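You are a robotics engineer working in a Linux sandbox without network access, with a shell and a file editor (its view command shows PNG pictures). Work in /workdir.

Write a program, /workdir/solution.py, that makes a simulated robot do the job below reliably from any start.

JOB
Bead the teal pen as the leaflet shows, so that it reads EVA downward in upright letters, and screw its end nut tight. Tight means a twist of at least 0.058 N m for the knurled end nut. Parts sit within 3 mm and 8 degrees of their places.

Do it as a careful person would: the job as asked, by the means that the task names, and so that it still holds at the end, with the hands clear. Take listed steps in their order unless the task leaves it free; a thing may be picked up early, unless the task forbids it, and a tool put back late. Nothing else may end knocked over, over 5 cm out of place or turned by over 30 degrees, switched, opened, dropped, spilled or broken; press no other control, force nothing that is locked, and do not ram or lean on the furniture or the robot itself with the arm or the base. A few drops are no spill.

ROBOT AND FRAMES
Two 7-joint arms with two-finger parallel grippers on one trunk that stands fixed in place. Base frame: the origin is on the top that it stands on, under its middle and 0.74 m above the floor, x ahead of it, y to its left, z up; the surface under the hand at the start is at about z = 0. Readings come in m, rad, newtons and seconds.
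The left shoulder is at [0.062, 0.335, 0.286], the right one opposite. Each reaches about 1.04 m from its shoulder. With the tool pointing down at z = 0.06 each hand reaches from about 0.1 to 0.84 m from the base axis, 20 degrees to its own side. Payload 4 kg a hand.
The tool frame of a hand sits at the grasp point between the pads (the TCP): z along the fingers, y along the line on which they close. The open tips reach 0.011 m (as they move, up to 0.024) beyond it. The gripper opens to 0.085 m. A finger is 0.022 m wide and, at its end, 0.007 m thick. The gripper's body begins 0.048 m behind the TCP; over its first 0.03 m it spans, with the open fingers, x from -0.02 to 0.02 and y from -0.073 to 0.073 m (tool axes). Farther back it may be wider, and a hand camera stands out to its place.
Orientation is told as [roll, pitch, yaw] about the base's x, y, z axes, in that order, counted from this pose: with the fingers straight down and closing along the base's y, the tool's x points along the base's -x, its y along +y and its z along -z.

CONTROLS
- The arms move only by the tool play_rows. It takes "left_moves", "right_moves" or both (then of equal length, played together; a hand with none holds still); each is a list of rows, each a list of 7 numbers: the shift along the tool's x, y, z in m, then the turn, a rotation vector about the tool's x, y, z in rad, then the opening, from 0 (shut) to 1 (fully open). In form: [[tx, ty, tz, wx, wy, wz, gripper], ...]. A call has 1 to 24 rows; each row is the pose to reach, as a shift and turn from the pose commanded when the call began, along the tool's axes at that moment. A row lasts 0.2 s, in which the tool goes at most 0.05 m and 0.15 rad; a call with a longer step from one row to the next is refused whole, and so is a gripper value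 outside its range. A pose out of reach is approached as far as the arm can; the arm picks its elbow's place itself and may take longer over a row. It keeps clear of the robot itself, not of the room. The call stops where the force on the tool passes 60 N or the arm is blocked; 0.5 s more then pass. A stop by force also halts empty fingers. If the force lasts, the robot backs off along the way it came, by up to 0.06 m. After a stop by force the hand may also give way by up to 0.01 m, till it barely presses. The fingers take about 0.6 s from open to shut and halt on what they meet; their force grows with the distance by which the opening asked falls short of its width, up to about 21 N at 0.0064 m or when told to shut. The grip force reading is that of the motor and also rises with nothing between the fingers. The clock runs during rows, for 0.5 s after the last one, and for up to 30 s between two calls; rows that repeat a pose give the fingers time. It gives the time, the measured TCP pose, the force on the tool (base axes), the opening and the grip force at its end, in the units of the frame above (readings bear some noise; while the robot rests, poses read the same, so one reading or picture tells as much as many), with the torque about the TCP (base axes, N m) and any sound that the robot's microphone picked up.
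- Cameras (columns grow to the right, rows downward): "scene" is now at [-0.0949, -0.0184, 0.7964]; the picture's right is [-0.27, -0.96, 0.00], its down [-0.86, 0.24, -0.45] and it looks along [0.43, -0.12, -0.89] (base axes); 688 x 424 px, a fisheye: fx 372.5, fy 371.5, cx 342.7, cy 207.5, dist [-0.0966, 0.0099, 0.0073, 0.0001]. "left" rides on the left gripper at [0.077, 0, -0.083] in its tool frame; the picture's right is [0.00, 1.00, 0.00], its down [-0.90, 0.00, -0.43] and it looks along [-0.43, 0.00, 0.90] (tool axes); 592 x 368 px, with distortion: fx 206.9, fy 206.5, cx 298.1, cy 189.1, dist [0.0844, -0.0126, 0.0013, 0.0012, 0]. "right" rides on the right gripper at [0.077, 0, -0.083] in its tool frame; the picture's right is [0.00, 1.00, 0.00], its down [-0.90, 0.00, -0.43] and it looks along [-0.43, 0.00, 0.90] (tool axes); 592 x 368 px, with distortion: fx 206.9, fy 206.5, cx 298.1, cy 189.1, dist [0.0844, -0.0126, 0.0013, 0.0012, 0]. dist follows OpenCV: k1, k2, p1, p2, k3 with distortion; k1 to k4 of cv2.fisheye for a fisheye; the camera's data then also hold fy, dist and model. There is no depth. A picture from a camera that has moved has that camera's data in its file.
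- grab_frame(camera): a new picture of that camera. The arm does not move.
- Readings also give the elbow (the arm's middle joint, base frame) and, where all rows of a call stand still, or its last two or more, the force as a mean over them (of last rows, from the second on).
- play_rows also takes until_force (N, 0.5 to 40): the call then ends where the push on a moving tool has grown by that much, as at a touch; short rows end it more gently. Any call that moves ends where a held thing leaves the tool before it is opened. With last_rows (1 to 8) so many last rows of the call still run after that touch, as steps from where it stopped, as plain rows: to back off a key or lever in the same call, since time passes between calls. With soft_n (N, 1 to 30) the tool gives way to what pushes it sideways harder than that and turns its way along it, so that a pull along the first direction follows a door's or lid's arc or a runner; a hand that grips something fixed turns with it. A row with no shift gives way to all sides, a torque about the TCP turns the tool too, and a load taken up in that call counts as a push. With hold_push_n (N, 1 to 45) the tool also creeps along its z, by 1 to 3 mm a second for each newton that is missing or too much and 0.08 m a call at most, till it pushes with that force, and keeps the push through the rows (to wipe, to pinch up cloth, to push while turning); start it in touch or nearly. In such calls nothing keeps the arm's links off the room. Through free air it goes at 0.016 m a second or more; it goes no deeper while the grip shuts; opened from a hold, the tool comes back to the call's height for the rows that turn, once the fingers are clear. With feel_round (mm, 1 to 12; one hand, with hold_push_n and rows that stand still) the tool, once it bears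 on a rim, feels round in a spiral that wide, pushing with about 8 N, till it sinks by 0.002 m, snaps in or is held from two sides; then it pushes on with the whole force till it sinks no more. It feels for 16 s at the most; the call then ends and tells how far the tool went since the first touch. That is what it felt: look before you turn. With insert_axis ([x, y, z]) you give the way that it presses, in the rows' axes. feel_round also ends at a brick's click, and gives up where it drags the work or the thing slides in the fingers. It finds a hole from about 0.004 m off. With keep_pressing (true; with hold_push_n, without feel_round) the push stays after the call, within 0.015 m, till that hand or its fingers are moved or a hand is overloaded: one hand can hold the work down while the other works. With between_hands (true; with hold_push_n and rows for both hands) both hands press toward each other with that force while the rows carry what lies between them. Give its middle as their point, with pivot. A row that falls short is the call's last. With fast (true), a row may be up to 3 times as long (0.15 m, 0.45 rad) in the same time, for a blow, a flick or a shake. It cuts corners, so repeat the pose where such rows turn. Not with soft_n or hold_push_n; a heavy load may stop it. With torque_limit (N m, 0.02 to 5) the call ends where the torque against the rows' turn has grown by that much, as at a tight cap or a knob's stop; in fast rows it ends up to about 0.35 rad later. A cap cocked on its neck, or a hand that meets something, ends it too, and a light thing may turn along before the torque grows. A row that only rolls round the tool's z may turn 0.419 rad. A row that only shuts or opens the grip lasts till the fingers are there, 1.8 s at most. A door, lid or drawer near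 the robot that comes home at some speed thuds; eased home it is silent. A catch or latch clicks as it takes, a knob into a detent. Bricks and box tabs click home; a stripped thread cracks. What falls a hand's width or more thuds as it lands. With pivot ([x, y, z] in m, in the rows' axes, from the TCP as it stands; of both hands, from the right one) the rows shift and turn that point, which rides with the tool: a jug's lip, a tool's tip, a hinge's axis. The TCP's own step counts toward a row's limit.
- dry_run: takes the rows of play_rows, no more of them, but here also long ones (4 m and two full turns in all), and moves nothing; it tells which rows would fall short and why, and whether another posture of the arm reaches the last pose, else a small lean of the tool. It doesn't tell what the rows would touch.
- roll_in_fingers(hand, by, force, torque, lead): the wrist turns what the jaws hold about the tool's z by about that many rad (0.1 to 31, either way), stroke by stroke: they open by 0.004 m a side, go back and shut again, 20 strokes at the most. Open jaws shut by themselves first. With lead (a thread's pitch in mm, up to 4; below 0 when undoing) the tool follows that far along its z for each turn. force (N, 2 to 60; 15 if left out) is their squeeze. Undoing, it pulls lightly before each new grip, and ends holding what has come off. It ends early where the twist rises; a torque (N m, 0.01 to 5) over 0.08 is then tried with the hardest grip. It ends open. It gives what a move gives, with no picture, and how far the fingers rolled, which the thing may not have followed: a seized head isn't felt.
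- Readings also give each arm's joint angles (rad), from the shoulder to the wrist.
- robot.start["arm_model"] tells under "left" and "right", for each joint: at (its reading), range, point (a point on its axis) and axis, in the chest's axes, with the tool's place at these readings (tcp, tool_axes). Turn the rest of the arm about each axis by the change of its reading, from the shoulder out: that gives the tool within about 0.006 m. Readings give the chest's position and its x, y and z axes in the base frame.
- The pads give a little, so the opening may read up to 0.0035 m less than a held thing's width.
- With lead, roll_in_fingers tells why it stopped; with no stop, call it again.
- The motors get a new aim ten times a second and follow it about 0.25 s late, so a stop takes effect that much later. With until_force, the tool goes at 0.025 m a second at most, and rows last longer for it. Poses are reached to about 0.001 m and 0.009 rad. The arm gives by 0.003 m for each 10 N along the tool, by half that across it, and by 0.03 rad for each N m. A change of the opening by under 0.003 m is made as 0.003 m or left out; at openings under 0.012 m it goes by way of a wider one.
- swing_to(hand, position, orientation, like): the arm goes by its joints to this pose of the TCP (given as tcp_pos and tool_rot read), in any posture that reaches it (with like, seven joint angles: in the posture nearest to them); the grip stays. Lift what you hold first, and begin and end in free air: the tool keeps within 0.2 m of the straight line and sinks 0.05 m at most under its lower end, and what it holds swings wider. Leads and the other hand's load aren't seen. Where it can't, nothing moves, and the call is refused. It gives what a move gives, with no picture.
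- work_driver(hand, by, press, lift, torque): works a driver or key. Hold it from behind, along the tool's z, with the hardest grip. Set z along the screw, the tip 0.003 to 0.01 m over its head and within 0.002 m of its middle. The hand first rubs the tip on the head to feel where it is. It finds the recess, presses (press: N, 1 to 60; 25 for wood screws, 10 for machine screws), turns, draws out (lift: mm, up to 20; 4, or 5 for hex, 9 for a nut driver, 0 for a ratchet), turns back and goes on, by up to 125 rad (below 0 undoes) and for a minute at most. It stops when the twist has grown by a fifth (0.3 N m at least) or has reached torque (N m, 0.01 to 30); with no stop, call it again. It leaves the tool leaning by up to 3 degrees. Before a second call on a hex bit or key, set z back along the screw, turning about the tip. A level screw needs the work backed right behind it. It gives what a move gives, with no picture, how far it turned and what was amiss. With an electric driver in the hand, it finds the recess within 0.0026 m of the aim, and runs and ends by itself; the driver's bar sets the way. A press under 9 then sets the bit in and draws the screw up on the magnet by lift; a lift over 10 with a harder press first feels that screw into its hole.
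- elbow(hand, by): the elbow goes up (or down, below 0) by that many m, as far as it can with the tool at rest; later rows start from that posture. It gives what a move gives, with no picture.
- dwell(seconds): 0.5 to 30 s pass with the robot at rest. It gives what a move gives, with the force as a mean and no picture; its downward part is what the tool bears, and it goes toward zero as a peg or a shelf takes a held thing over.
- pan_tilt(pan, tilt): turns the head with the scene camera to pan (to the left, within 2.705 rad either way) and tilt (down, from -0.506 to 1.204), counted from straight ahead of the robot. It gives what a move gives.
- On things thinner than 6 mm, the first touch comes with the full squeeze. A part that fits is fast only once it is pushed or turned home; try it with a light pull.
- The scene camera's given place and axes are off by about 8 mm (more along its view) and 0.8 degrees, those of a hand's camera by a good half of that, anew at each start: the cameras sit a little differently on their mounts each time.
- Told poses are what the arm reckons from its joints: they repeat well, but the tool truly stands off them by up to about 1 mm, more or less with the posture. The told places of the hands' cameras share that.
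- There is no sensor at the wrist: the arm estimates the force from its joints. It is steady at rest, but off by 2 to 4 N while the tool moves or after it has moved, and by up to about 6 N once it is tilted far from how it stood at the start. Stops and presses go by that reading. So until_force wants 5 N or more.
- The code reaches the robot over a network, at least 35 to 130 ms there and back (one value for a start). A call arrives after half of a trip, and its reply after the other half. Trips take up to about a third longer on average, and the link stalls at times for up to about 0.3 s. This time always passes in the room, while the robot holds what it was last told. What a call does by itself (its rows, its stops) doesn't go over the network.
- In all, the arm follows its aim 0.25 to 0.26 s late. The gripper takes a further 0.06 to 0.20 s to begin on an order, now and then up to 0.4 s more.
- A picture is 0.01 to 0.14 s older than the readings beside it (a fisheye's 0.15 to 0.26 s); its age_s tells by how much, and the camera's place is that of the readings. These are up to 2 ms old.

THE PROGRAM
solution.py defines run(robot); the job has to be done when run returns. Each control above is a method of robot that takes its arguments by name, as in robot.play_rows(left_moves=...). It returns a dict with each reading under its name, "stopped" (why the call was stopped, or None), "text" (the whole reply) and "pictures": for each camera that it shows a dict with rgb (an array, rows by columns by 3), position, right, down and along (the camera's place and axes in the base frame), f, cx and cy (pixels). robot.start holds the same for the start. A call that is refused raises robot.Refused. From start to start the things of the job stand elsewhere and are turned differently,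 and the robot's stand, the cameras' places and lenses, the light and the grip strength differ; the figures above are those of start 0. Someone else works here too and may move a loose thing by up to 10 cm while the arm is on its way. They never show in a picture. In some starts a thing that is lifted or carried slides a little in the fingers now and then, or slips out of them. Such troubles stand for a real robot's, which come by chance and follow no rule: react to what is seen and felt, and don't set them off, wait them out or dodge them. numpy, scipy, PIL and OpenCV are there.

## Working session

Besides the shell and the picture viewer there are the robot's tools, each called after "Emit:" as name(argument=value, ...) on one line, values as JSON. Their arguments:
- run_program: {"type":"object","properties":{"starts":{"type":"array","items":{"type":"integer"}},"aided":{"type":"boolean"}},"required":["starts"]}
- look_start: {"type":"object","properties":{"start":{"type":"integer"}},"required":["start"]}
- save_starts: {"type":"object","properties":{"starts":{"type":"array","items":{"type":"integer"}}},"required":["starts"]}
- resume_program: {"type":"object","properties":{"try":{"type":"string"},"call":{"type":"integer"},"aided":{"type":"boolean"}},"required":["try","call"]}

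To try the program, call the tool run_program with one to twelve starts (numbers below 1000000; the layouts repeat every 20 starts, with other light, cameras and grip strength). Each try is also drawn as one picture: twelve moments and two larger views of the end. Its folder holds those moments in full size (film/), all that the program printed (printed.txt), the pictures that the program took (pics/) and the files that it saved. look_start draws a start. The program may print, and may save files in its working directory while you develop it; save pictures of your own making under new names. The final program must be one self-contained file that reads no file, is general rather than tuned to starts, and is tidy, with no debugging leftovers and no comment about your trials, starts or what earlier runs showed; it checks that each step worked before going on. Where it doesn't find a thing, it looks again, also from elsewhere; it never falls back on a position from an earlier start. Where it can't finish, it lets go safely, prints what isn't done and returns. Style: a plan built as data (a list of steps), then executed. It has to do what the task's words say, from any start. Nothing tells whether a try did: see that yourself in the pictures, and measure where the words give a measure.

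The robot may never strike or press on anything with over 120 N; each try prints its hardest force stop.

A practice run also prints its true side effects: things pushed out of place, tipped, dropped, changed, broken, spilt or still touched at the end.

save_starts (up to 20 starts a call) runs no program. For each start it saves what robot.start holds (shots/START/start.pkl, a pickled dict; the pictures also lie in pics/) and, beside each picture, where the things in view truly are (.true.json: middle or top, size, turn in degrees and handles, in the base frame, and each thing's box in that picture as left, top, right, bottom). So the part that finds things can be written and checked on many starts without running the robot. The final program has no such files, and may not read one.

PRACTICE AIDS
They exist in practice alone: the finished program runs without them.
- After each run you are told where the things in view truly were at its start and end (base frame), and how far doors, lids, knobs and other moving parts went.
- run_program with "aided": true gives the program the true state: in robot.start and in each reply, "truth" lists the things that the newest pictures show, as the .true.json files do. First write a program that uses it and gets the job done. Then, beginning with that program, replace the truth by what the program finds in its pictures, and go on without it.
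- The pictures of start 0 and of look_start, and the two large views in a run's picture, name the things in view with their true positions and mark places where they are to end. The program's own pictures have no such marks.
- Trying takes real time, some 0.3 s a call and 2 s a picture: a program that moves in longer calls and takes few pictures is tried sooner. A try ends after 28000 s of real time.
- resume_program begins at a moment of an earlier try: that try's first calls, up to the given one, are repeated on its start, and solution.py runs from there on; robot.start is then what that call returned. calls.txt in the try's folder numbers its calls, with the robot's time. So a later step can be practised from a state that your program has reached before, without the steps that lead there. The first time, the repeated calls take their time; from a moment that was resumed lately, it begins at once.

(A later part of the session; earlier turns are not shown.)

View /tmp/m0.png

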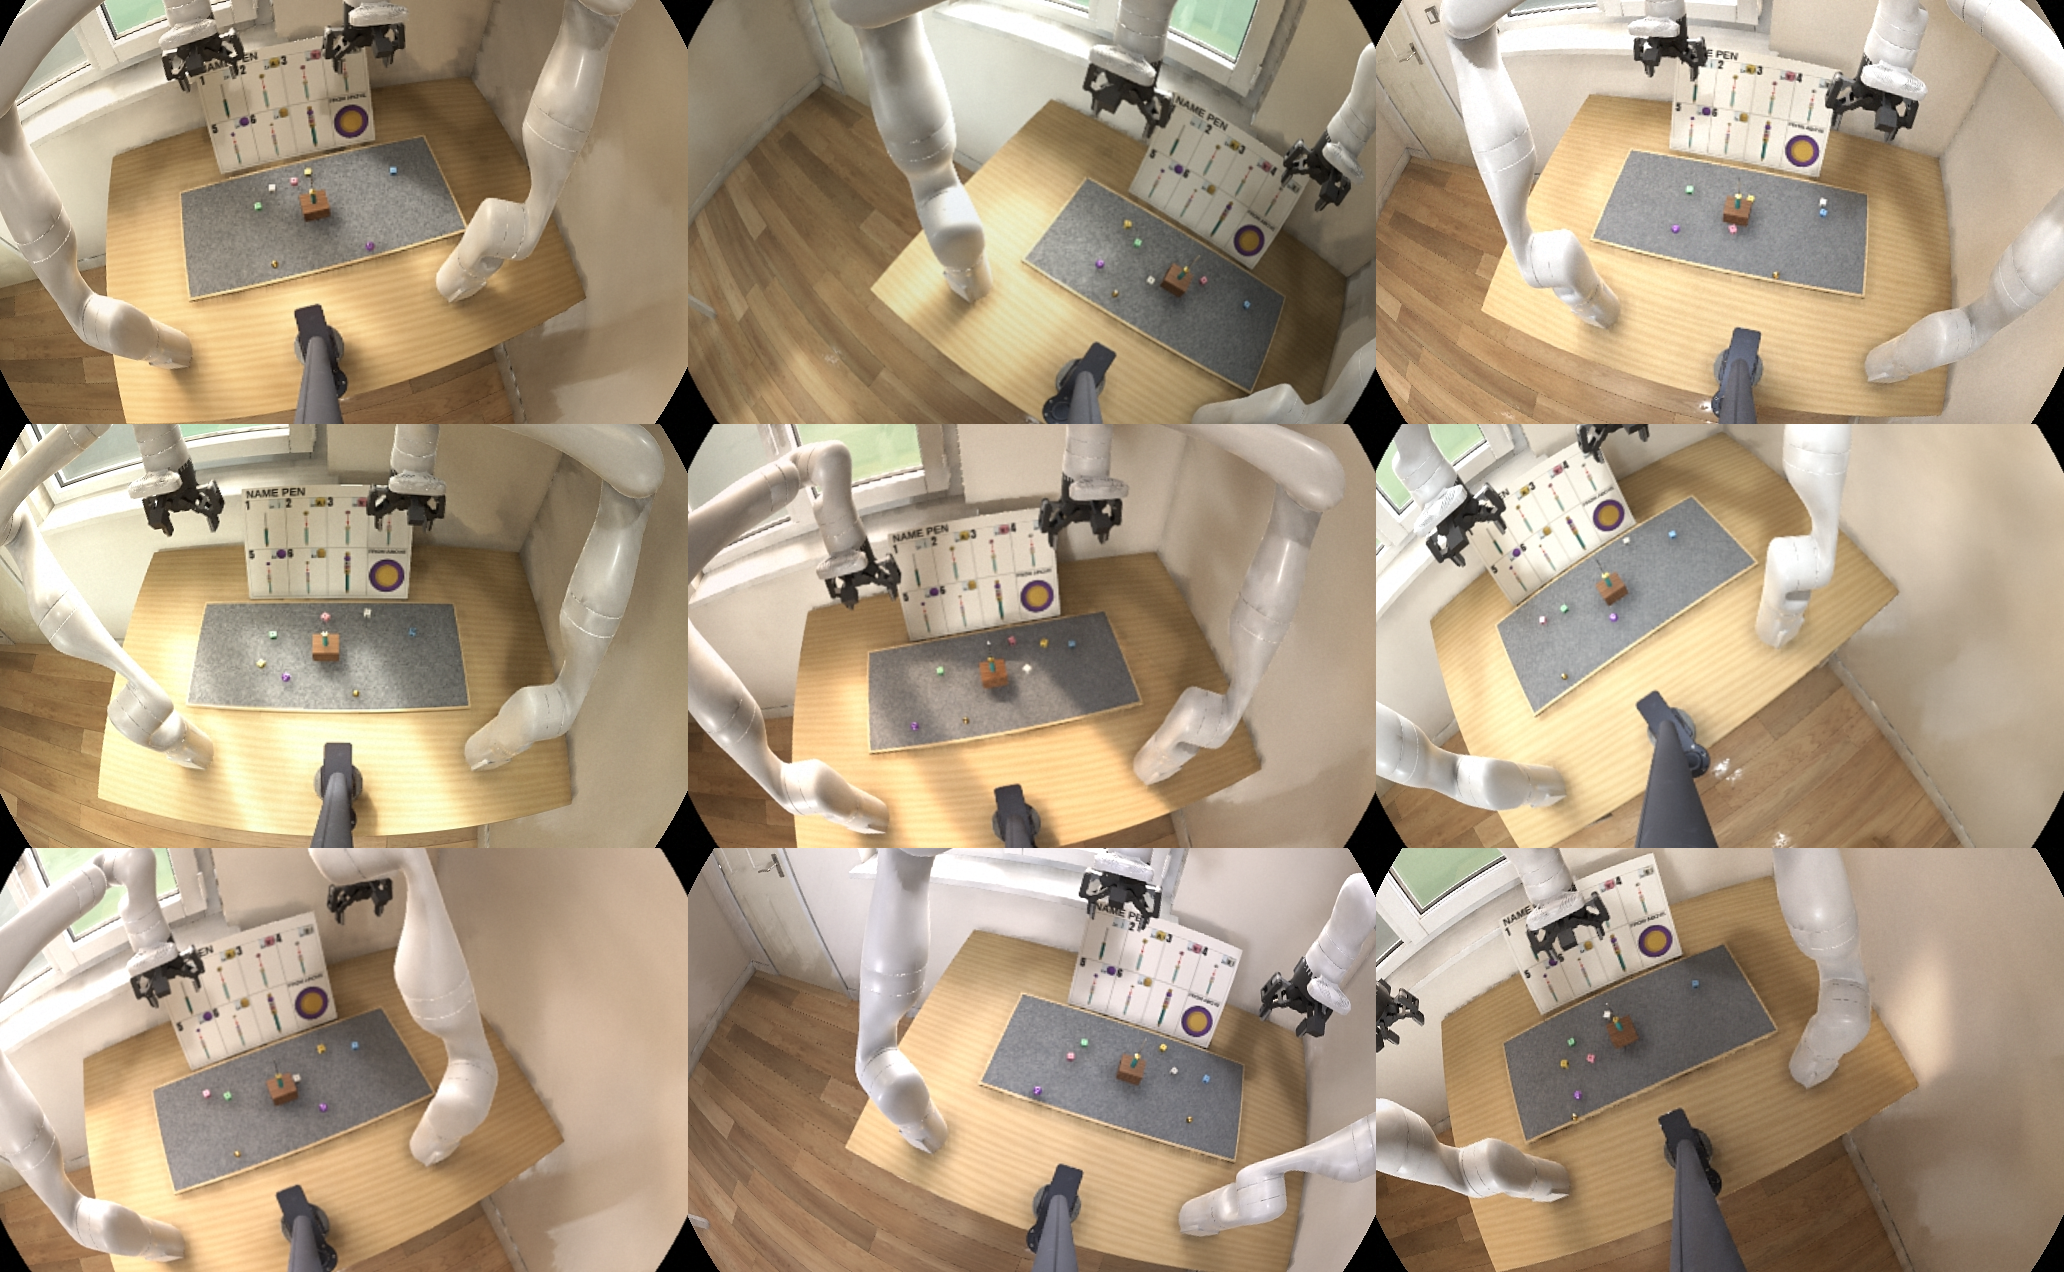

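```bash
mkdir -p /workdir/dev && cd /workdir && cat > dev/base.py <<'EOF'
import numpy as np, cv2, pickle
from scipy.spatial.transform import Rotation as Rot

R0 = np.diag([-1.0, 1.0, -1.0])
def rpy(r=0, p=0, y=0):
    return Rot.from_euler('xyz', [r, p, y]).as_matrix() @ R0
def to_rpy(R):
    return Rot.from_matrix(R @ R0).as_euler('xyz')

class Arm:
    def __init__(s, robot, side, world):
        s.robot, s.side, s.w = robot, side, world
        s.grip = 1.0
    @property
    def p(s): return np.array(s.w['last'][s.side + '_tcp_pos'], float)
    @property
    def R(s): return rpy(*s.w['last'][s.side + '_tool_rot'])
    def play(s, rows, **kw):
        r = s.robot.play_rows(**{s.side + '_moves': [list(map(float, x)) for x in rows]}, **kw)
        s.w['last'] = r
        return r
    def move(s, p=None, R=None, grip=None, step=0.04, astep=0.14, hold=0, **kw):
        if grip is not None: s.grip = grip
        p = s.p if p is None else np.array(p, float)
        R = s.R if R is None else R
        while True:
            d = s.R.T @ (p - s.p); w = Rot.from_matrix(s.R.T @ R).as_rotvec()
            n = max(1, int(np.ceil(max(np.linalg.norm(d) / step, np.linalg.norm(w) / astep))))
            m = min(n, 24 - hold)
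            rows = [[*(d * k / n), *(w * k / n), s.grip] for k in range(1, m + 1)]
            if m == n: rows += [rows[-1]] * hold
            r = s.play(rows, **kw)
            if m == n or r['stopped']: return r
EOF
cat > dev/e1.py <<'EOF'
def run(robot):
    W = {'last': robot.start}
    L, Rr = Arm(robot, 'left', W), Arm(robot, 'right', W)
    print(robot.start['truth'])
    out = []
    def snap(name, cam='right'):
        r = robot.grab_frame(camera=cam)
        out.append((name, r))
        print(name, r['text'][:300] if len(out) == 1 else '', W['last']['right_tcp_pos'], W['last']['right_tool_rot'], W['last']['stopped'])
    r = L.move([0.35, 0.35, 0.35]); print(r['text']); print(r.keys(), r['pictures'].keys())
    # leaflet
    for y in (0.05, -0.07, -0.19):
        Rr.move([0.47, y, 0.30], rpy(0, -0.35, 0)); snap('leaf')
    for y in (-0.19, -0.07, 0.05):
        Rr.move([0.46, y, 0.21], rpy(0, -0.2, 0)); snap('leaf2')
    Rr.move([0.42, -0.07, 0.25], rpy(0, 0, 0)); snap('over')
    Rr.move([0.35, -0.07, 0.21], rpy(0, 0, 0)); snap('pen')
    Rr.move([0.32, -0.07, 0.21], rpy(0, 0, 0)); snap('pen')
    Rr.move([0.40, 0.07, 0.21], rpy(0, 0, 0)); snap('over')
    Rr.move([0.355, 0.06, 0.06], rpy(0, 0, 0)); snap('green')
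    Rr.move([0.395, 0.02, 0.06], rpy(0, 0, 0)); snap('white')
    Rr.move([0.41, -0.038, 0.06], rpy(0, 0, 0)); snap('pink')
    Rr.move([0.42, -0.077, 0.06], rpy(0, 0, 0)); snap('yellow')
    Rr.move([0.42, -0.077, 0.25], rpy(0, 0, 0))
    pickle.dump(out, open('e1.pkl', 'wb'))
EOF
cat dev/base.py dev/e1.py > solution.py
```

```text
(no output)
```

Emit:
run_program(starts=[0], aided=true)

```text
start 0: the program ran to its end; ended at 24 s after 30 calls; force stops 0; side effects: none; picture: runs/003_start0/film.png
truly, at the start (base frame, m): yellow letter cube middle [0.416, -0.077, 0.02], turned -18.0 degrees; pink letter cube middle [0.4, -0.038, 0.02], turned -103.0 degrees; white letter cube middle [0.395, 0.018, 0.02], turned -103.0 degrees; teal pen middle [0.315, -0.07, 0.094], turned -90.0 degrees; leaflet middle [0.582, -0.065, 0.133], turned -91.0 degrees; blue letter cube middle [0.365, -0.28, 0.02], turned -104.0 degrees; green letter cube middle [0.355, 0.06, 0.02], turned -82.0 degrees; grey project board middle [0.315, -0.07, 0.027], turned -90.0 degrees
truly, at the end (base frame, m): yellow letter cube middle [0.416, -0.077, 0.02], turned -18.0 degrees; pink letter cube middle [0.4, -0.038, 0.02], turned -103.0 degrees; white letter cube middle [0.395, 0.018, 0.02], turned -103.0 degrees; teal pen middle [0.315, -0.07, 0.094], turned -90.0 degrees; leaflet middle [0.582, -0.065, 0.133], turned -91.0 degrees; grey project board middle [0.315, -0.07, 0.027], turned -90.0 degrees; green letter cube middle [0.355, 0.06, 0.02], turned -82.0 degrees; blue letter cube middle [0.365, -0.28, 0.02], turned -104.0 degrees
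e': [0.016, 0.016, 0.016], 'yaw': -104.0, 'tilt': 0, 'foot_top_z': [0.012, 0.028]}, {'name': 'green letter cube', 'centre': [0.355, 0.06, 0.02], 'size': [0.016, 0.016, 0.016], 'yaw': -82.0, 'tilt': 0, 'foot_top_z': [0.012, 0.028]}, {'name': 'grey project board', 'centre': [0.315, -0.07, 0.027], 'size': [0.68, 0.3, 0.054], 'yaw': -90.0, 'tilt': 0, 'foot_top_z': [0.0, 0.054]}]
time: 4.3
left_tcp_pos: [0.3492, 0.3503, 0.3493]
left_tool_rot: [0.0, 0.0, -0.002]
left_force: [2.0, 0.1, -0.6]
left_wrist_torque: [0.05, 0.21, -0.03]
left_grip_width: 0.0853
left_finger_force: 0.0
left_joint angles: [-1.255, 0.63, -1.969, 1.747, 0.578, 1.655, 2.403]
left_elbow: [0.122, 0.5649, 0.6291]
right_tcp_pos: [0.4138, -0.201, 0.3445]
right_tool_rot: [0.002, -0.002, -0.002]
right_force: [0.1, -0.4, -0.1]
right_wrist_torque: [0.06, 0.02, -0.01]
right_grip_width: 0.0853
right_finger_force: 0.0
right_joint angles: [-0.473, 0.318, -1.108, 1.541, 0.284, 1.457, 2.492]
right_elbow: [0.168, -0.3952, 0.687]
left joints allow a turn about the tool's z of: [1.047, -6.283]
chest position: [-0.0001, -0.0001, 0.2858]
chest axes: [[1.0, 0.0001, 0.0], [-0.0001, 1.0, 0.0], [0.0, 0.0, 1.0]]
head pan, tilt: [-0.276, 1.103]
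dict_keys(['stopped', 'text', 'time', 'left_tcp_pos', 'left_tool_rot', 'left_force', 'left_wrist_torque', 'left_grip_width', 'left_finger_force', 'left_joint angles', 'left_elbow', 'right_tcp_pos', 'right_tool_rot', 'right_force', 'right_wrist_torque', 'right_grip_width', 'right_finger_force', 'right_joint angles', 'right_elbow', "left joints allow a turn about the tool's z of", 'chest position', 'chest axes', 'head pan, tilt', 'truth', 'pictures']) dict_keys([])
leaf taken [0.4696, 0.0503, 0.2997] [-0.002, -0.346, 0.0] None
leaf  [0.4694, -0.0707, 0.3002] [0.003, -0.354, 0.002] None
leaf  [0.4706, -0.1904, 0.3003] [0.005, -0.356, 0.002] None
leaf2  [0.4597, -0.1894, 0.2094] [-0.004, -0.197, -0.006] None
leaf2  [0.4595, -0.0704, 0.2092] [-0.005, -0.194, 0.0] None
leaf2  [0.4598, 0.0508, 0.2111] [0.0, -0.202, -0.002] None
over  [0.4203, -0.0712, 0.2502] [0.005, -0.003, 0.007] None
pen  [0.3499, -0.0705, 0.2094] [0.0, -0.002, -0.005] None
pen  [0.3204, -0.0694, 0.2106] [-0.007, 0.0, 0.004] None
over  [0.4003, 0.0705, 0.2095] [0.0, 0.005, 0.002] None
green  [0.3546, 0.0603, 0.0608] [0.003, 0.002, 0.002] None
white  [0.3953, 0.0191, 0.0599] [0.005, 0.002, -0.005] None
pink  [0.4101, -0.0377, 0.0603] [-0.005, -0.005, -0.003] None
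yellow  [0.4193, -0.077, 0.06] [0.005, 0.0, 0.0] None
```

```bash
cd /workdir; ls runs/003_start0 runs/003_start0/pics; cat runs/003_start0/calls.txt | head -8; python3 -c "
import pickle,numpy as np,cv2
o=pickle.load(open('runs/003_start0/e1.pkl','rb'))
print(o[0][1].keys())
ims=[cv2.resize(r['pictures']['right']['rgb'][::-1,::-1],None,fx=1.7,fy=1.7,interpolation=cv2.INTER_CUBIC) for n,r in o]
cv2.imwrite('/tmp/a.png',np.vstack([np.hstack(ims[i*2:i*2+2]) for i in range(3)])[:,:,::-1])
cv2.imwrite('/tmp/b.png',np.vstack([np.hstack(ims[6+i*2:6+i*2+2]) for i in range(2)])[:,:,::-1])
cv2.imwrite('/tmp/c.png',np.vstack([np.hstack(ims[10+i*2:10+i*2+2]) for i in range(2)])[:,:,::-1])
"
```

```text
runs/003_start0:
calls.txt
e1.pkl
film
film.png
pics
printed.txt
solution.py

runs/003_start0/pics:
000_left.json
000_left.png
000_right.json
000_right.png
000_scene.json
000_scene.png
004_right.json
004_right.png
006_right.json
006_right.png
008_right.json
008_right.png
010_right.json
010_right.png
012_right.json
012_right.png
015_right.json
015_right.png
017_right.json
017_right.png
019_right.json
019_right.png
021_right.json
021_right.png
024_right.json
024_right.png
026_right.json
026_right.png
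028_right.json
028_right.png
030_right.json
030_right.png
032_right.json
032_right.png
1 4.3 s play_rows
2 6.2 s play_rows
3 6.2 s grab_frame
4 7.6 s play_rows
5 7.6 s grab_frame
6 8.8 s play_rows
7 8.8 s grab_frame
8 10.0 s play_rows
dict_keys(['stopped', 'text', 'taken', 'truth', 'pictures'])
```

View /tmp/a.png

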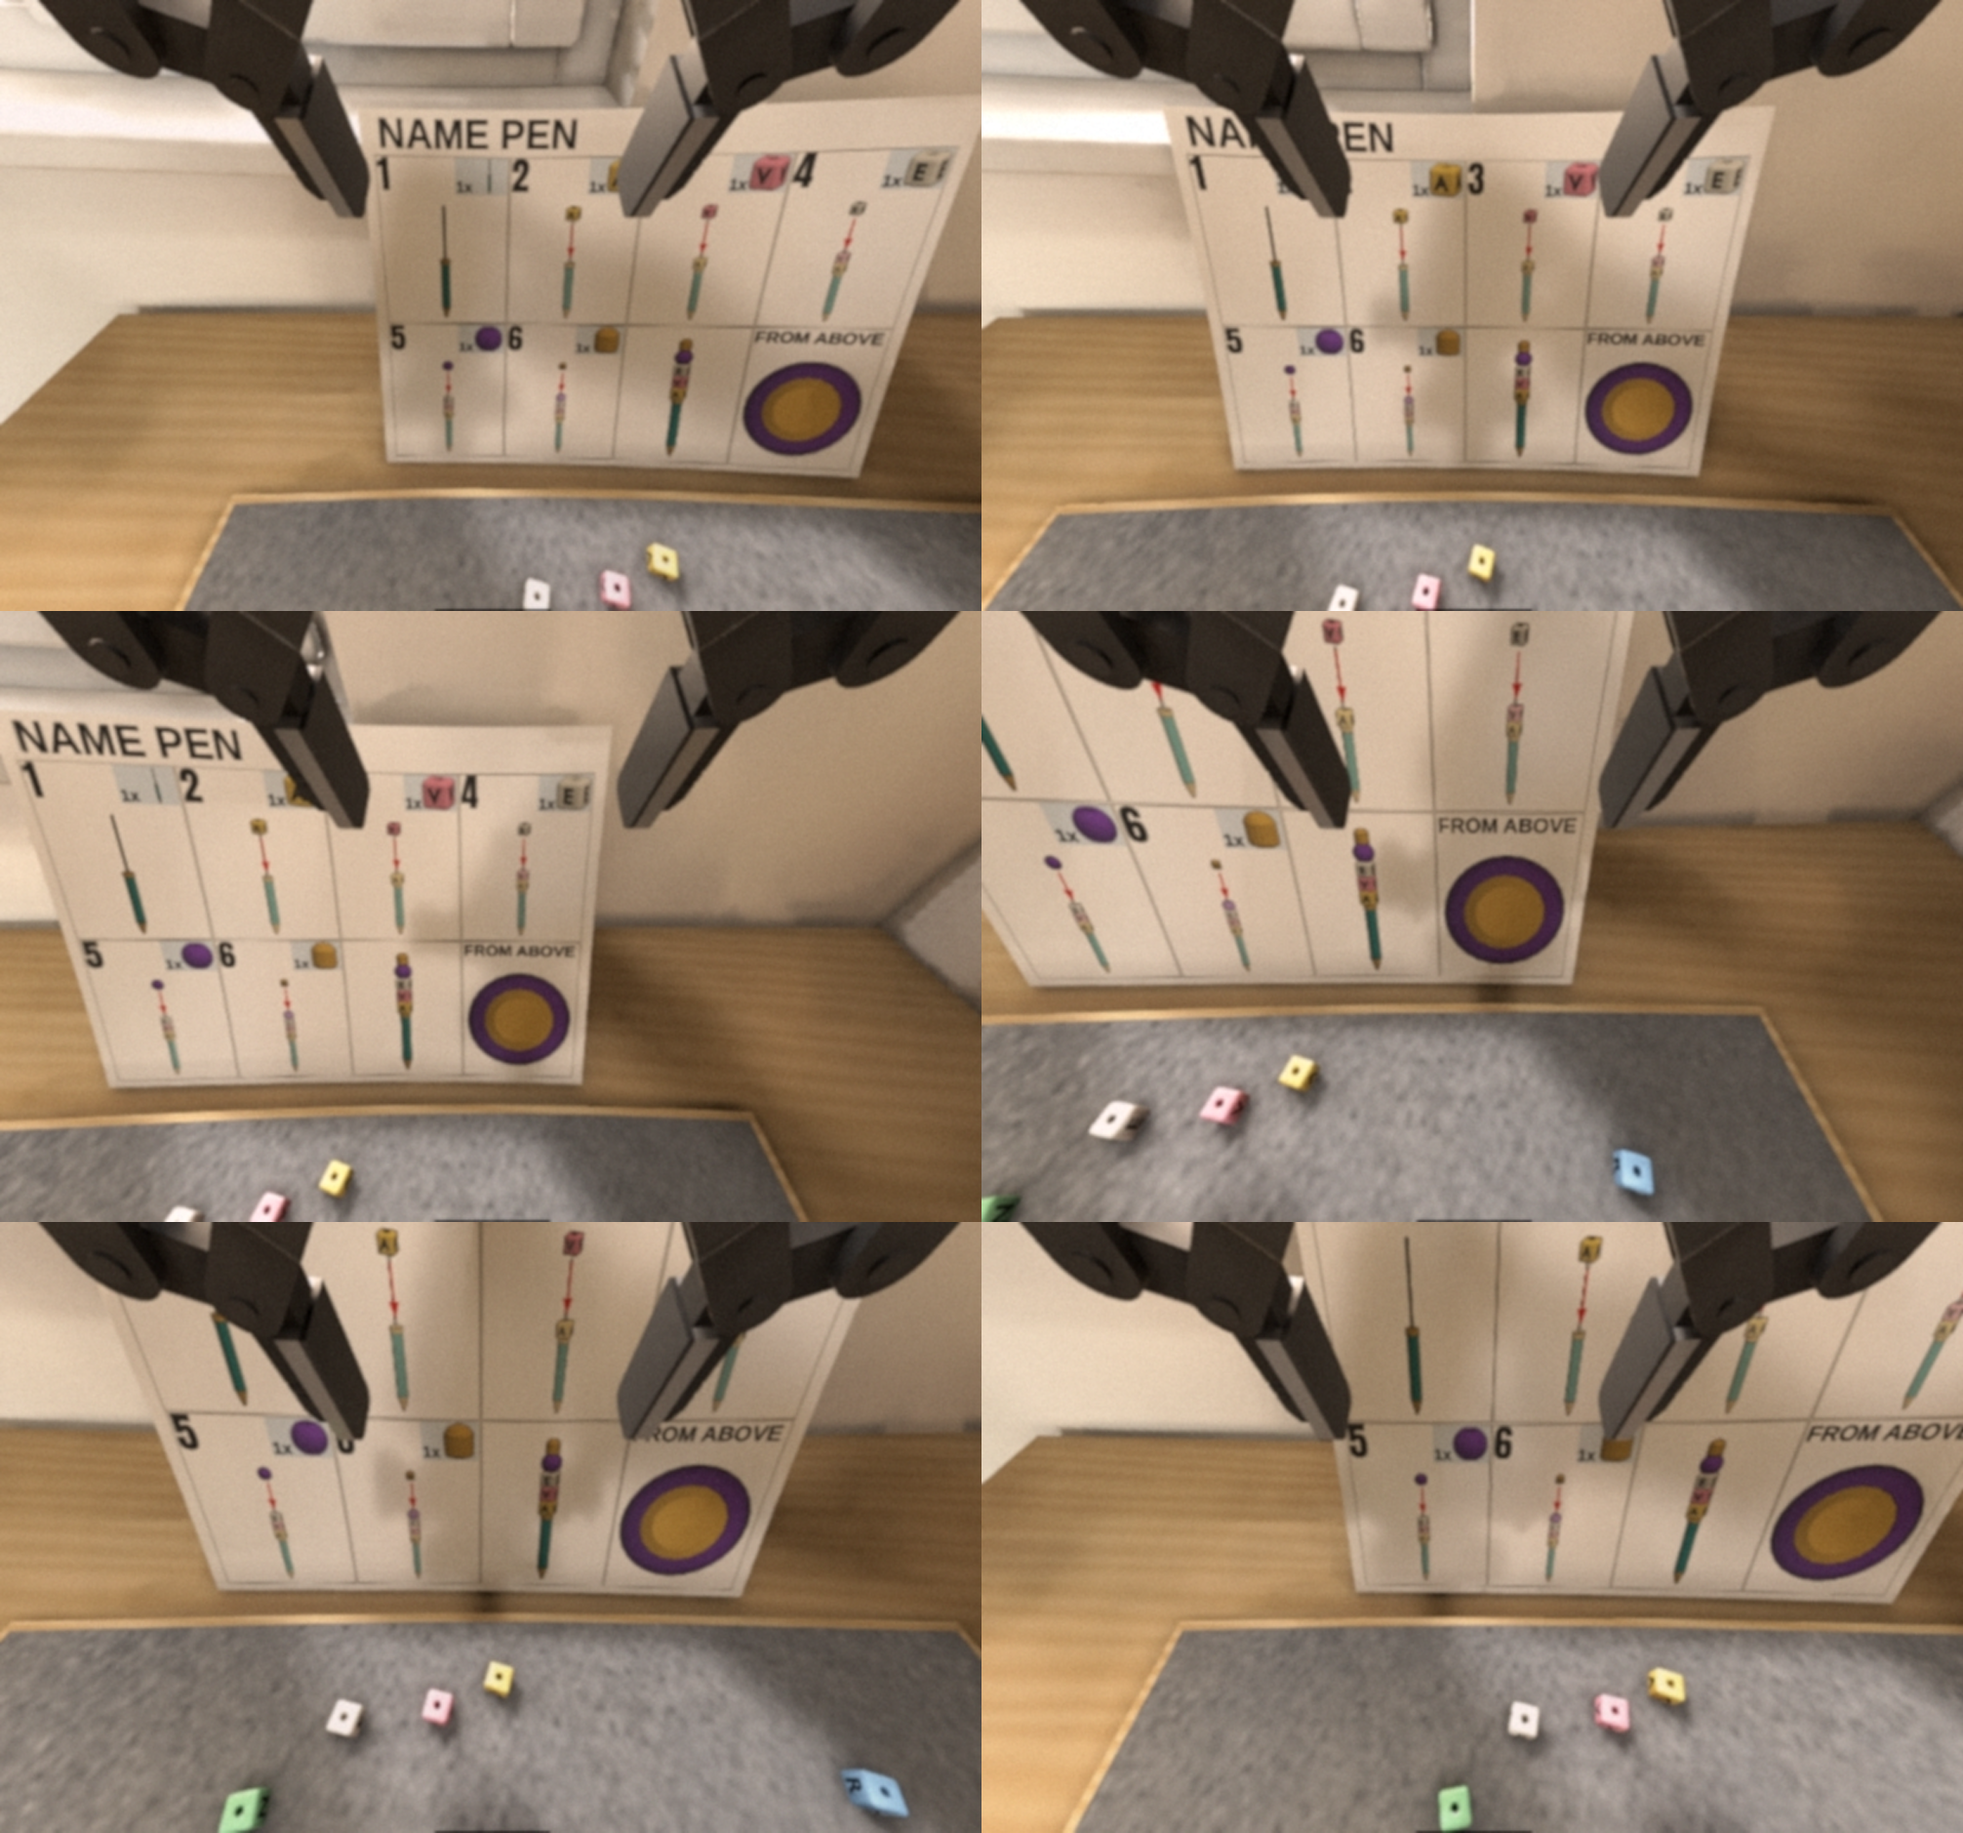

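View /tmp/b.png

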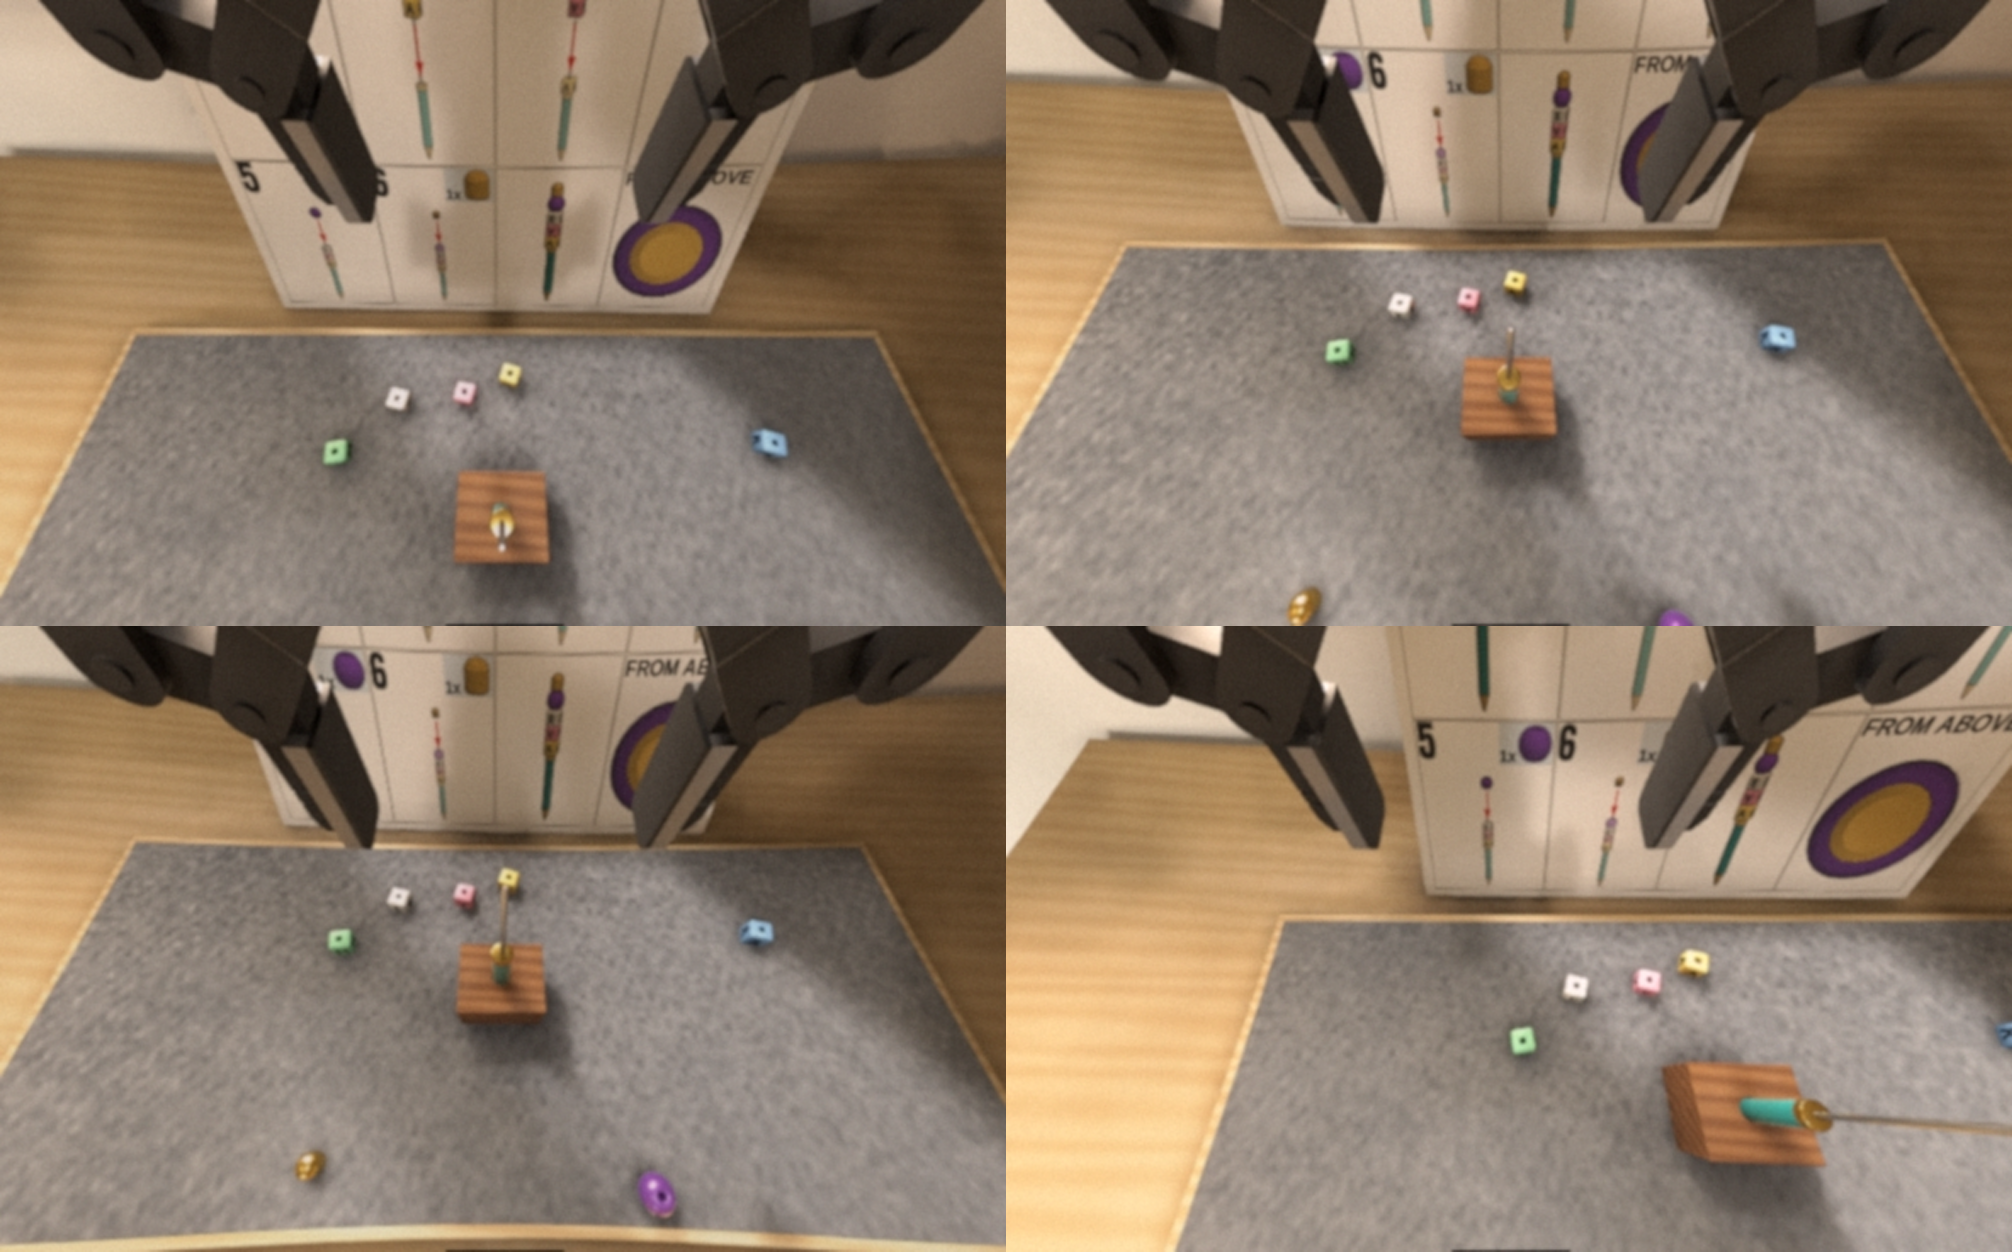

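View /tmp/c.png

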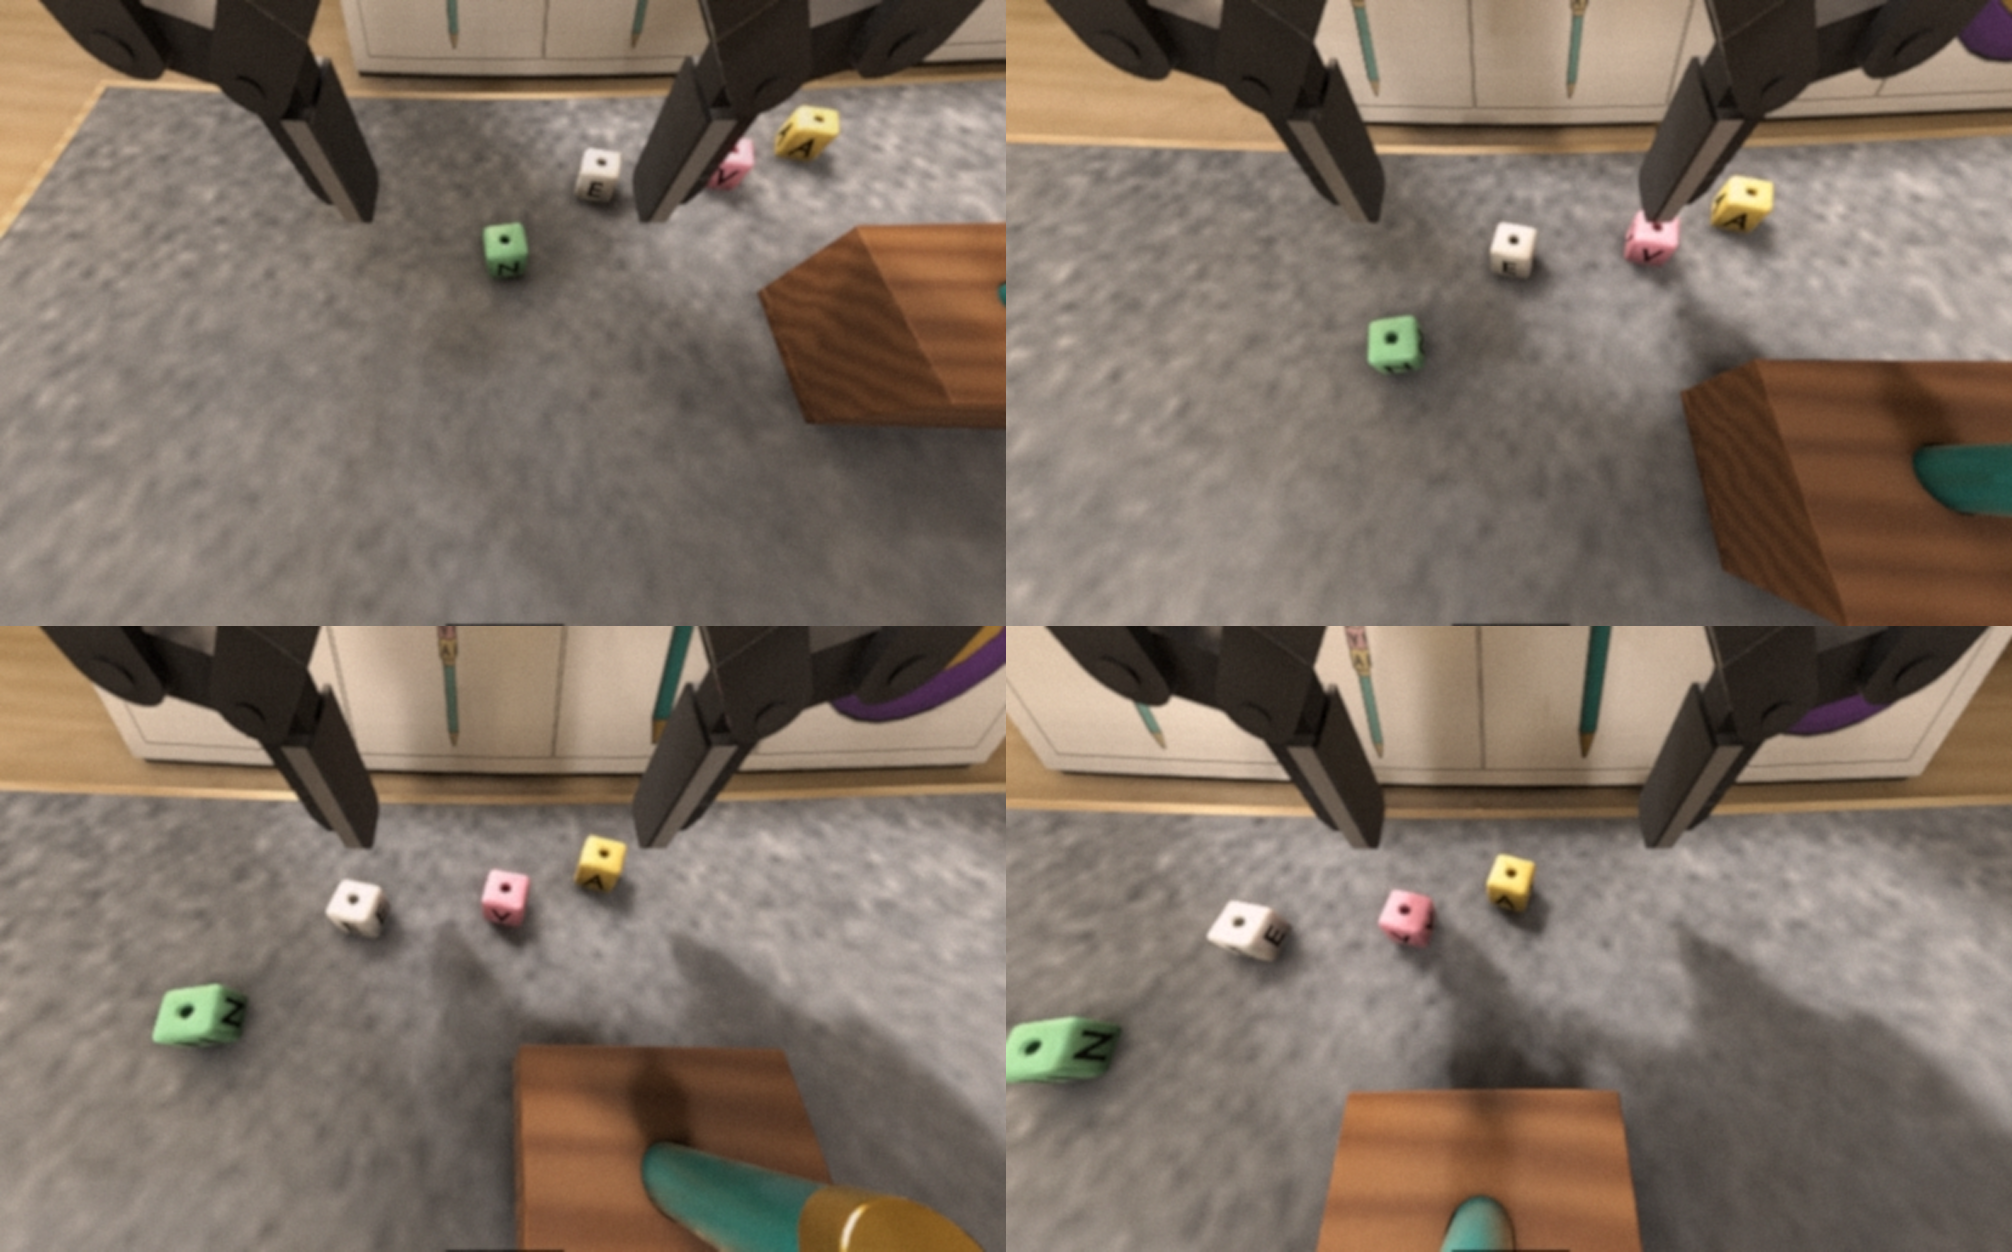

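```bash
cd /workdir && cat >> dev/base.py <<'EOF'

CAM_P = np.array([0.077, 0, -0.083])
def tool_R(z, x):
    z = np.array(z, float); z /= np.linalg.norm(z)
    x = np.array(x, float); x -= z * (x @ z); x /= np.linalg.norm(x)
    return np.column_stack([x, np.cross(z, x), z])
EOF
cat > dev/e2.py <<'EOF'
def run(robot):
    W = {'last': robot.start}
    L, Rr = Arm(robot, 'left', W), Arm(robot, 'right', W)
    T = {t['name']: np.array(t['centre']) for t in robot.start['truth']}
    pen = T['teal pen']
    out = []
    def snap(name, cam='left'):
        r = robot.grab_frame(camera=cam)
        l = W['last']
        out.append((name, cam, r['pictures'][cam], {k: v for k, v in l.items() if k != 'pictures'}))
        print(name, l[cam + '_tcp_pos'], l[cam + '_tool_rot'], l[cam + '_joint angles'], l[cam + '_elbow'], l['stopped'])
    px, py = pen[:2]
    L.move([px, py + 0.2, 0.3])
    L.move([px, py + 0.15, 0.25], rpy(0, 0, -np.pi / 2 + 0.0 * np.pi) if 0 else rpy(0, 0, np.pi / 2))
    snap('yaw90')
    L.move([px, py + 0.15, 0.25], rpy(0, 0, 0))
    for name, R in (('camup', tool_R([0, -1, -0.2], [0, 0, 1])), ('camdown', tool_R([0, -1, -0.2], [0, 0, -1]))):
        d = L.R.T @ (np.array([px, py + 0.1, 0.2]) - L.p); w = Rot.from_matrix(L.R.T @ R).as_rotvec()
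        print(name, robot.dry_run(left_moves=[[*map(float, d), *map(float, w), 1.0]])['text'])
    R = tool_R([0, -1, -0.1], [0, 0, 1])
    try:
        r = robot.swing_to(hand='left', position=[px, py + 0.1, 0.22], orientation=[float(a) for a in to_rpy(R)]); W['last'] = r
        print(r['text'])
    except robot.Refused as e:
        print('refused', e)
    snap('side')
    L.move([px, py + 0.08, 0.12], R); snap('side')
    L.move([px, py + 0.0, 0.12], R); snap('side')
    L.move([px, py - 0.02, 0.10], R); snap('side')
    L.move([px, py + 0.0, 0.08], R); snap('side')
    L.move([px, py + 0.08, 0.19], R); snap('side')
    Rr.move([px, py, 0.23], rpy()); snap('grip open')
    Rr.move(grip=0.2, hold=4); snap('grip 16')
    for i in range(6):
        Rr.move([px, py, 0.23], rpy()); print(W['last']['right_tcp_pos'], W['last']['right_tool_rot'], W['last']['right_force'])
    for d in (0.0002, 0.0002, 0.0002, -0.0005, -0.0005, 0.001, 0.001, -0.002):
        Rr.play([[d, 0, 0, 0, 0, 0, 0.2]]); print(d, W['last']['right_tcp_pos'], W['last']['right_tool_rot'], W['last']['right_force'])
    for d in (0.0002, 0.0002, 0.0002, -0.0005, -0.0005, 0.001, 0.001, -0.002):
        Rr.play([[0, d, 0, 0, 0, 0, 0.2]]); print(d, W['last']['right_tcp_pos'], W['last']['right_tool_rot'], W['last']['right_force'])
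    snap('own', 'right')
    Rr.move([px, py, 0.23], rpy(0, 0, np.pi / 2)); snap('grip side')
    snap('other', 'right')
    pickle.dump(out, open('e.pkl', 'wb'))
EOF
cat dev/base.py dev/e2.py > solution.py
cat > dev/sheet.py <<'EOF'
import sys, pickle, numpy as np, cv2
def sheet(ims, path, cols=2, scale=1.5, labels=None):
    ims = [cv2.resize(np.ascontiguousarray(i), None, fx=scale, fy=scale, interpolation=cv2.INTER_CUBIC) for i in ims]
    h = max(i.shape[0] for i in ims); w = max(i.shape[1] for i in ims)
    rows = (len(ims) + cols - 1) // cols
    out = np.zeros((rows * h, cols * w, 3), np.uint8)
    for k, i in enumerate(ims):
        if labels: cv2.putText(i, str(labels[k]), (3, 14), cv2.FONT_HERSHEY_SIMPLEX, 0.45, (255, 0, 0), 1)
        out[k // cols * h:k // cols * h + i.shape[0], k % cols * w:k % cols * w + i.shape[1]] = i
    cv2.imwrite(path, out[:, :, ::-1])
if __name__ == '__main__':
    o = pickle.load(open(sys.argv[1], 'rb'))
    idx = eval(sys.argv[2]) if len(sys.argv) > 2 else range(len(o))
    sheet([o[i][2]['rgb'][::-1, ::-1] for i in idx], '/tmp/a.png', int(sys.argv[3]) if len(sys.argv) > 3 else 3, float(sys.argv[4]) if len(sys.argv) > 4 else 1.0, [f'{i} {o[i][0]}' for i in idx])
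EOF
```

```text
(no output)
```

Emit:
run_program(starts=[3], aided=true)

```text
start 3: the program ran to its end; ended at 40 s after 48 calls; force stops 0; side effects: none; picture: runs/004_start3/film.png
truly, at the start (base frame, m): yellow letter cube middle [0.278, 0.183, 0.02], turned -127.0 degrees; pink letter cube middle [0.407, 0.034, 0.02], turned 52.0 degrees; white letter cube middle [0.42, -0.071, 0.02], turned 169.0 degrees; purple focal bead middle [0.244, 0.121, 0.021], turned 89.0 degrees; knurled end nut middle [0.207, -0.039, 0.02], turned 81.0 degrees; leaflet middle [0.573, 0.03, 0.133], turned -90.0 degrees; blue letter cube middle [0.365, -0.18, 0.02], turned -104.0 degrees; teal pen middle [0.315, 0.03, 0.094], turned -90.0 degrees; grey project board middle [0.315, 0.03, 0.027], turned -90.0 degrees; green letter cube middle [0.355, 0.16, 0.02], turned -82.0 degrees
truly, at the end (base frame, m): pink letter cube middle [0.407, 0.034, 0.02], turned 52.0 degrees; white letter cube middle [0.42, -0.071, 0.02], turned 169.0 degrees; purple focal bead middle [0.244, 0.121, 0.021], turned 89.0 degrees; knurled end nut middle [0.207, -0.039, 0.02], turned 81.0 degrees; teal pen middle [0.315, 0.03, 0.094], turned -90.0 degrees; grey project board middle [0.315, 0.03, 0.027], turned -90.0 degrees; leaflet middle [0.573, 0.03, 0.133], turned -90.0 degrees; blue letter cube middle [0.365, -0.18, 0.02], turned -104.0 degrees
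0.309, 0.6509, 0.1759] None
side [0.3149, 0.0103, 0.1003] [-0.025, 1.473, 1.55] [2.25, -1.902, 2.1, 2.382, 0.471, -0.044, 1.707] [0.322, 0.6319, 0.1539] None
side [0.3153, 0.0302, 0.0797] [0.068, 1.473, 1.635] [2.157, -1.943, 2.138, 2.339, 0.501, 0.075, 1.73] [0.2909, 0.6499, 0.1379] None
side [0.3142, 0.1089, 0.1909] [-0.019, 1.468, 1.55] [1.941, -1.662, 1.873, 2.452, 0.257, 0.29, 1.642] [0.2241, 0.716, 0.254] None
grip open [0.3142, 0.109, 0.191] [-0.019, 1.466, 1.55] [1.941, -1.66, 1.873, 2.452, 0.257, 0.29, 1.641] [0.224, 0.7159, 0.2549] None
grip 16 [0.3142, 0.109, 0.191] [-0.019, 1.466, 1.55] [1.941, -1.66, 1.873, 2.452, 0.257, 0.288, 1.641] [0.2239, 0.716, 0.2542] None
[0.3148, 0.0298, 0.2299] [0.0, -0.002, 0.0] [-2.0, -1.9, 0.1]
[0.3148, 0.0298, 0.2299] [0.0, -0.002, 0.0] [-2.0, -2.1, 0.4]
[0.3158, 0.0299, 0.2302] [0.0, 0.009, 0.0] [-2.6, -1.5, -0.2]
[0.3147, 0.0309, 0.2298] [0.0, 0.0, 0.0] [-2.2, -0.8, 1.2]
[0.3146, 0.0297, 0.2298] [0.0, 0.0, 0.0] [-1.8, -0.2, 1.2]
[0.3158, 0.0299, 0.231] [0.0, -0.002, 0.0] [-2.1, -0.3, 1.9]
0.0002 [0.3157, 0.0299, 0.2309] [0.0, 0.0, 0.0] [-2.3, -0.4, 1.9]
0.0002 [0.3157, 0.0299, 0.2309] [0.0, 0.0, 0.0] [-2.3, -0.4, 1.8]
0.0002 [0.3147, 0.0299, 0.2308] [0.0, 0.0, 0.0] [-2.3, 0.1, 2.4]
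-0.0005 [0.316, 0.0299, 0.2311] [0.0, -0.002, 0.0] [-2.1, -0.2, 2.2]
-0.0005 [0.3159, 0.0299, 0.2309] [0.0, 0.0, 0.0] [-2.2, 0.0, 2.5]
0.001 [0.3145, 0.0297, 0.2307] [0.0, 0.0, 0.0] [-1.1, -0.9, 2.0]
0.001 [0.3136, 0.0298, 0.2309] [0.0, 0.0, 0.0] [-1.5, -0.5, 2.0]
-0.002 [0.3162, 0.0297, 0.2312] [0.0, -0.002, 0.0] [-1.9, -0.7, 1.6]
0.0002 [0.316, 0.0297, 0.231] [0.0, 0.0, 0.0] [-2.1, -0.8, 1.6]
0.0002 [0.316, 0.0297, 0.2311] [0.0, 0.0, 0.0] [-2.0, -0.7, 1.4]
0.0002 [0.316, 0.0297, 0.2311] [0.0, 0.0, 0.0] [-2.0, -0.8, 1.5]
-0.0005 [0.316, 0.0297, 0.2311] [0.0, 0.0, 0.0] [-1.9, -0.9, 1.3]
-0.0005 [0.316, 0.0297, 0.2311] [0.0, -0.002, 0.0] [-1.9, -0.6, 1.5]
0.001 [0.316, 0.0297, 0.2311] [0.0, 0.0, 0.0] [-2.2, -0.8, 1.6]
0.001 [0.316, 0.0314, 0.2301] [0.0, 0.0, 0.0] [-1.7, -1.2, 2.2]
-0.002 [0.316, 0.0292, 0.2308] [0.0, 0.0, 0.002] [-0.4, -0.7, 1.7]
own [0.316, 0.0292, 0.2308] [0.0, 0.0, 0.002] [0.476, 0.48, -0.707, 1.614, 0.332, 1.171, 1.885] [0.2319, -0.249, 0.6611] None
grip side [0.3142, 0.109, 0.191] [-0.021, 1.466, 1.548] [1.941, -1.66, 1.873, 2.454, 0.257, 0.288, 1.641] [0.224, 0.7159, 0.2549] None
other [0.3157, 0.0303, 0.2297] [0.0, -0.004, 1.569] [0.213, 0.768, -1.342, 1.609, 0.759, 1.382, 3.067] [0.3429, -0.2792, 0.5931] None
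```

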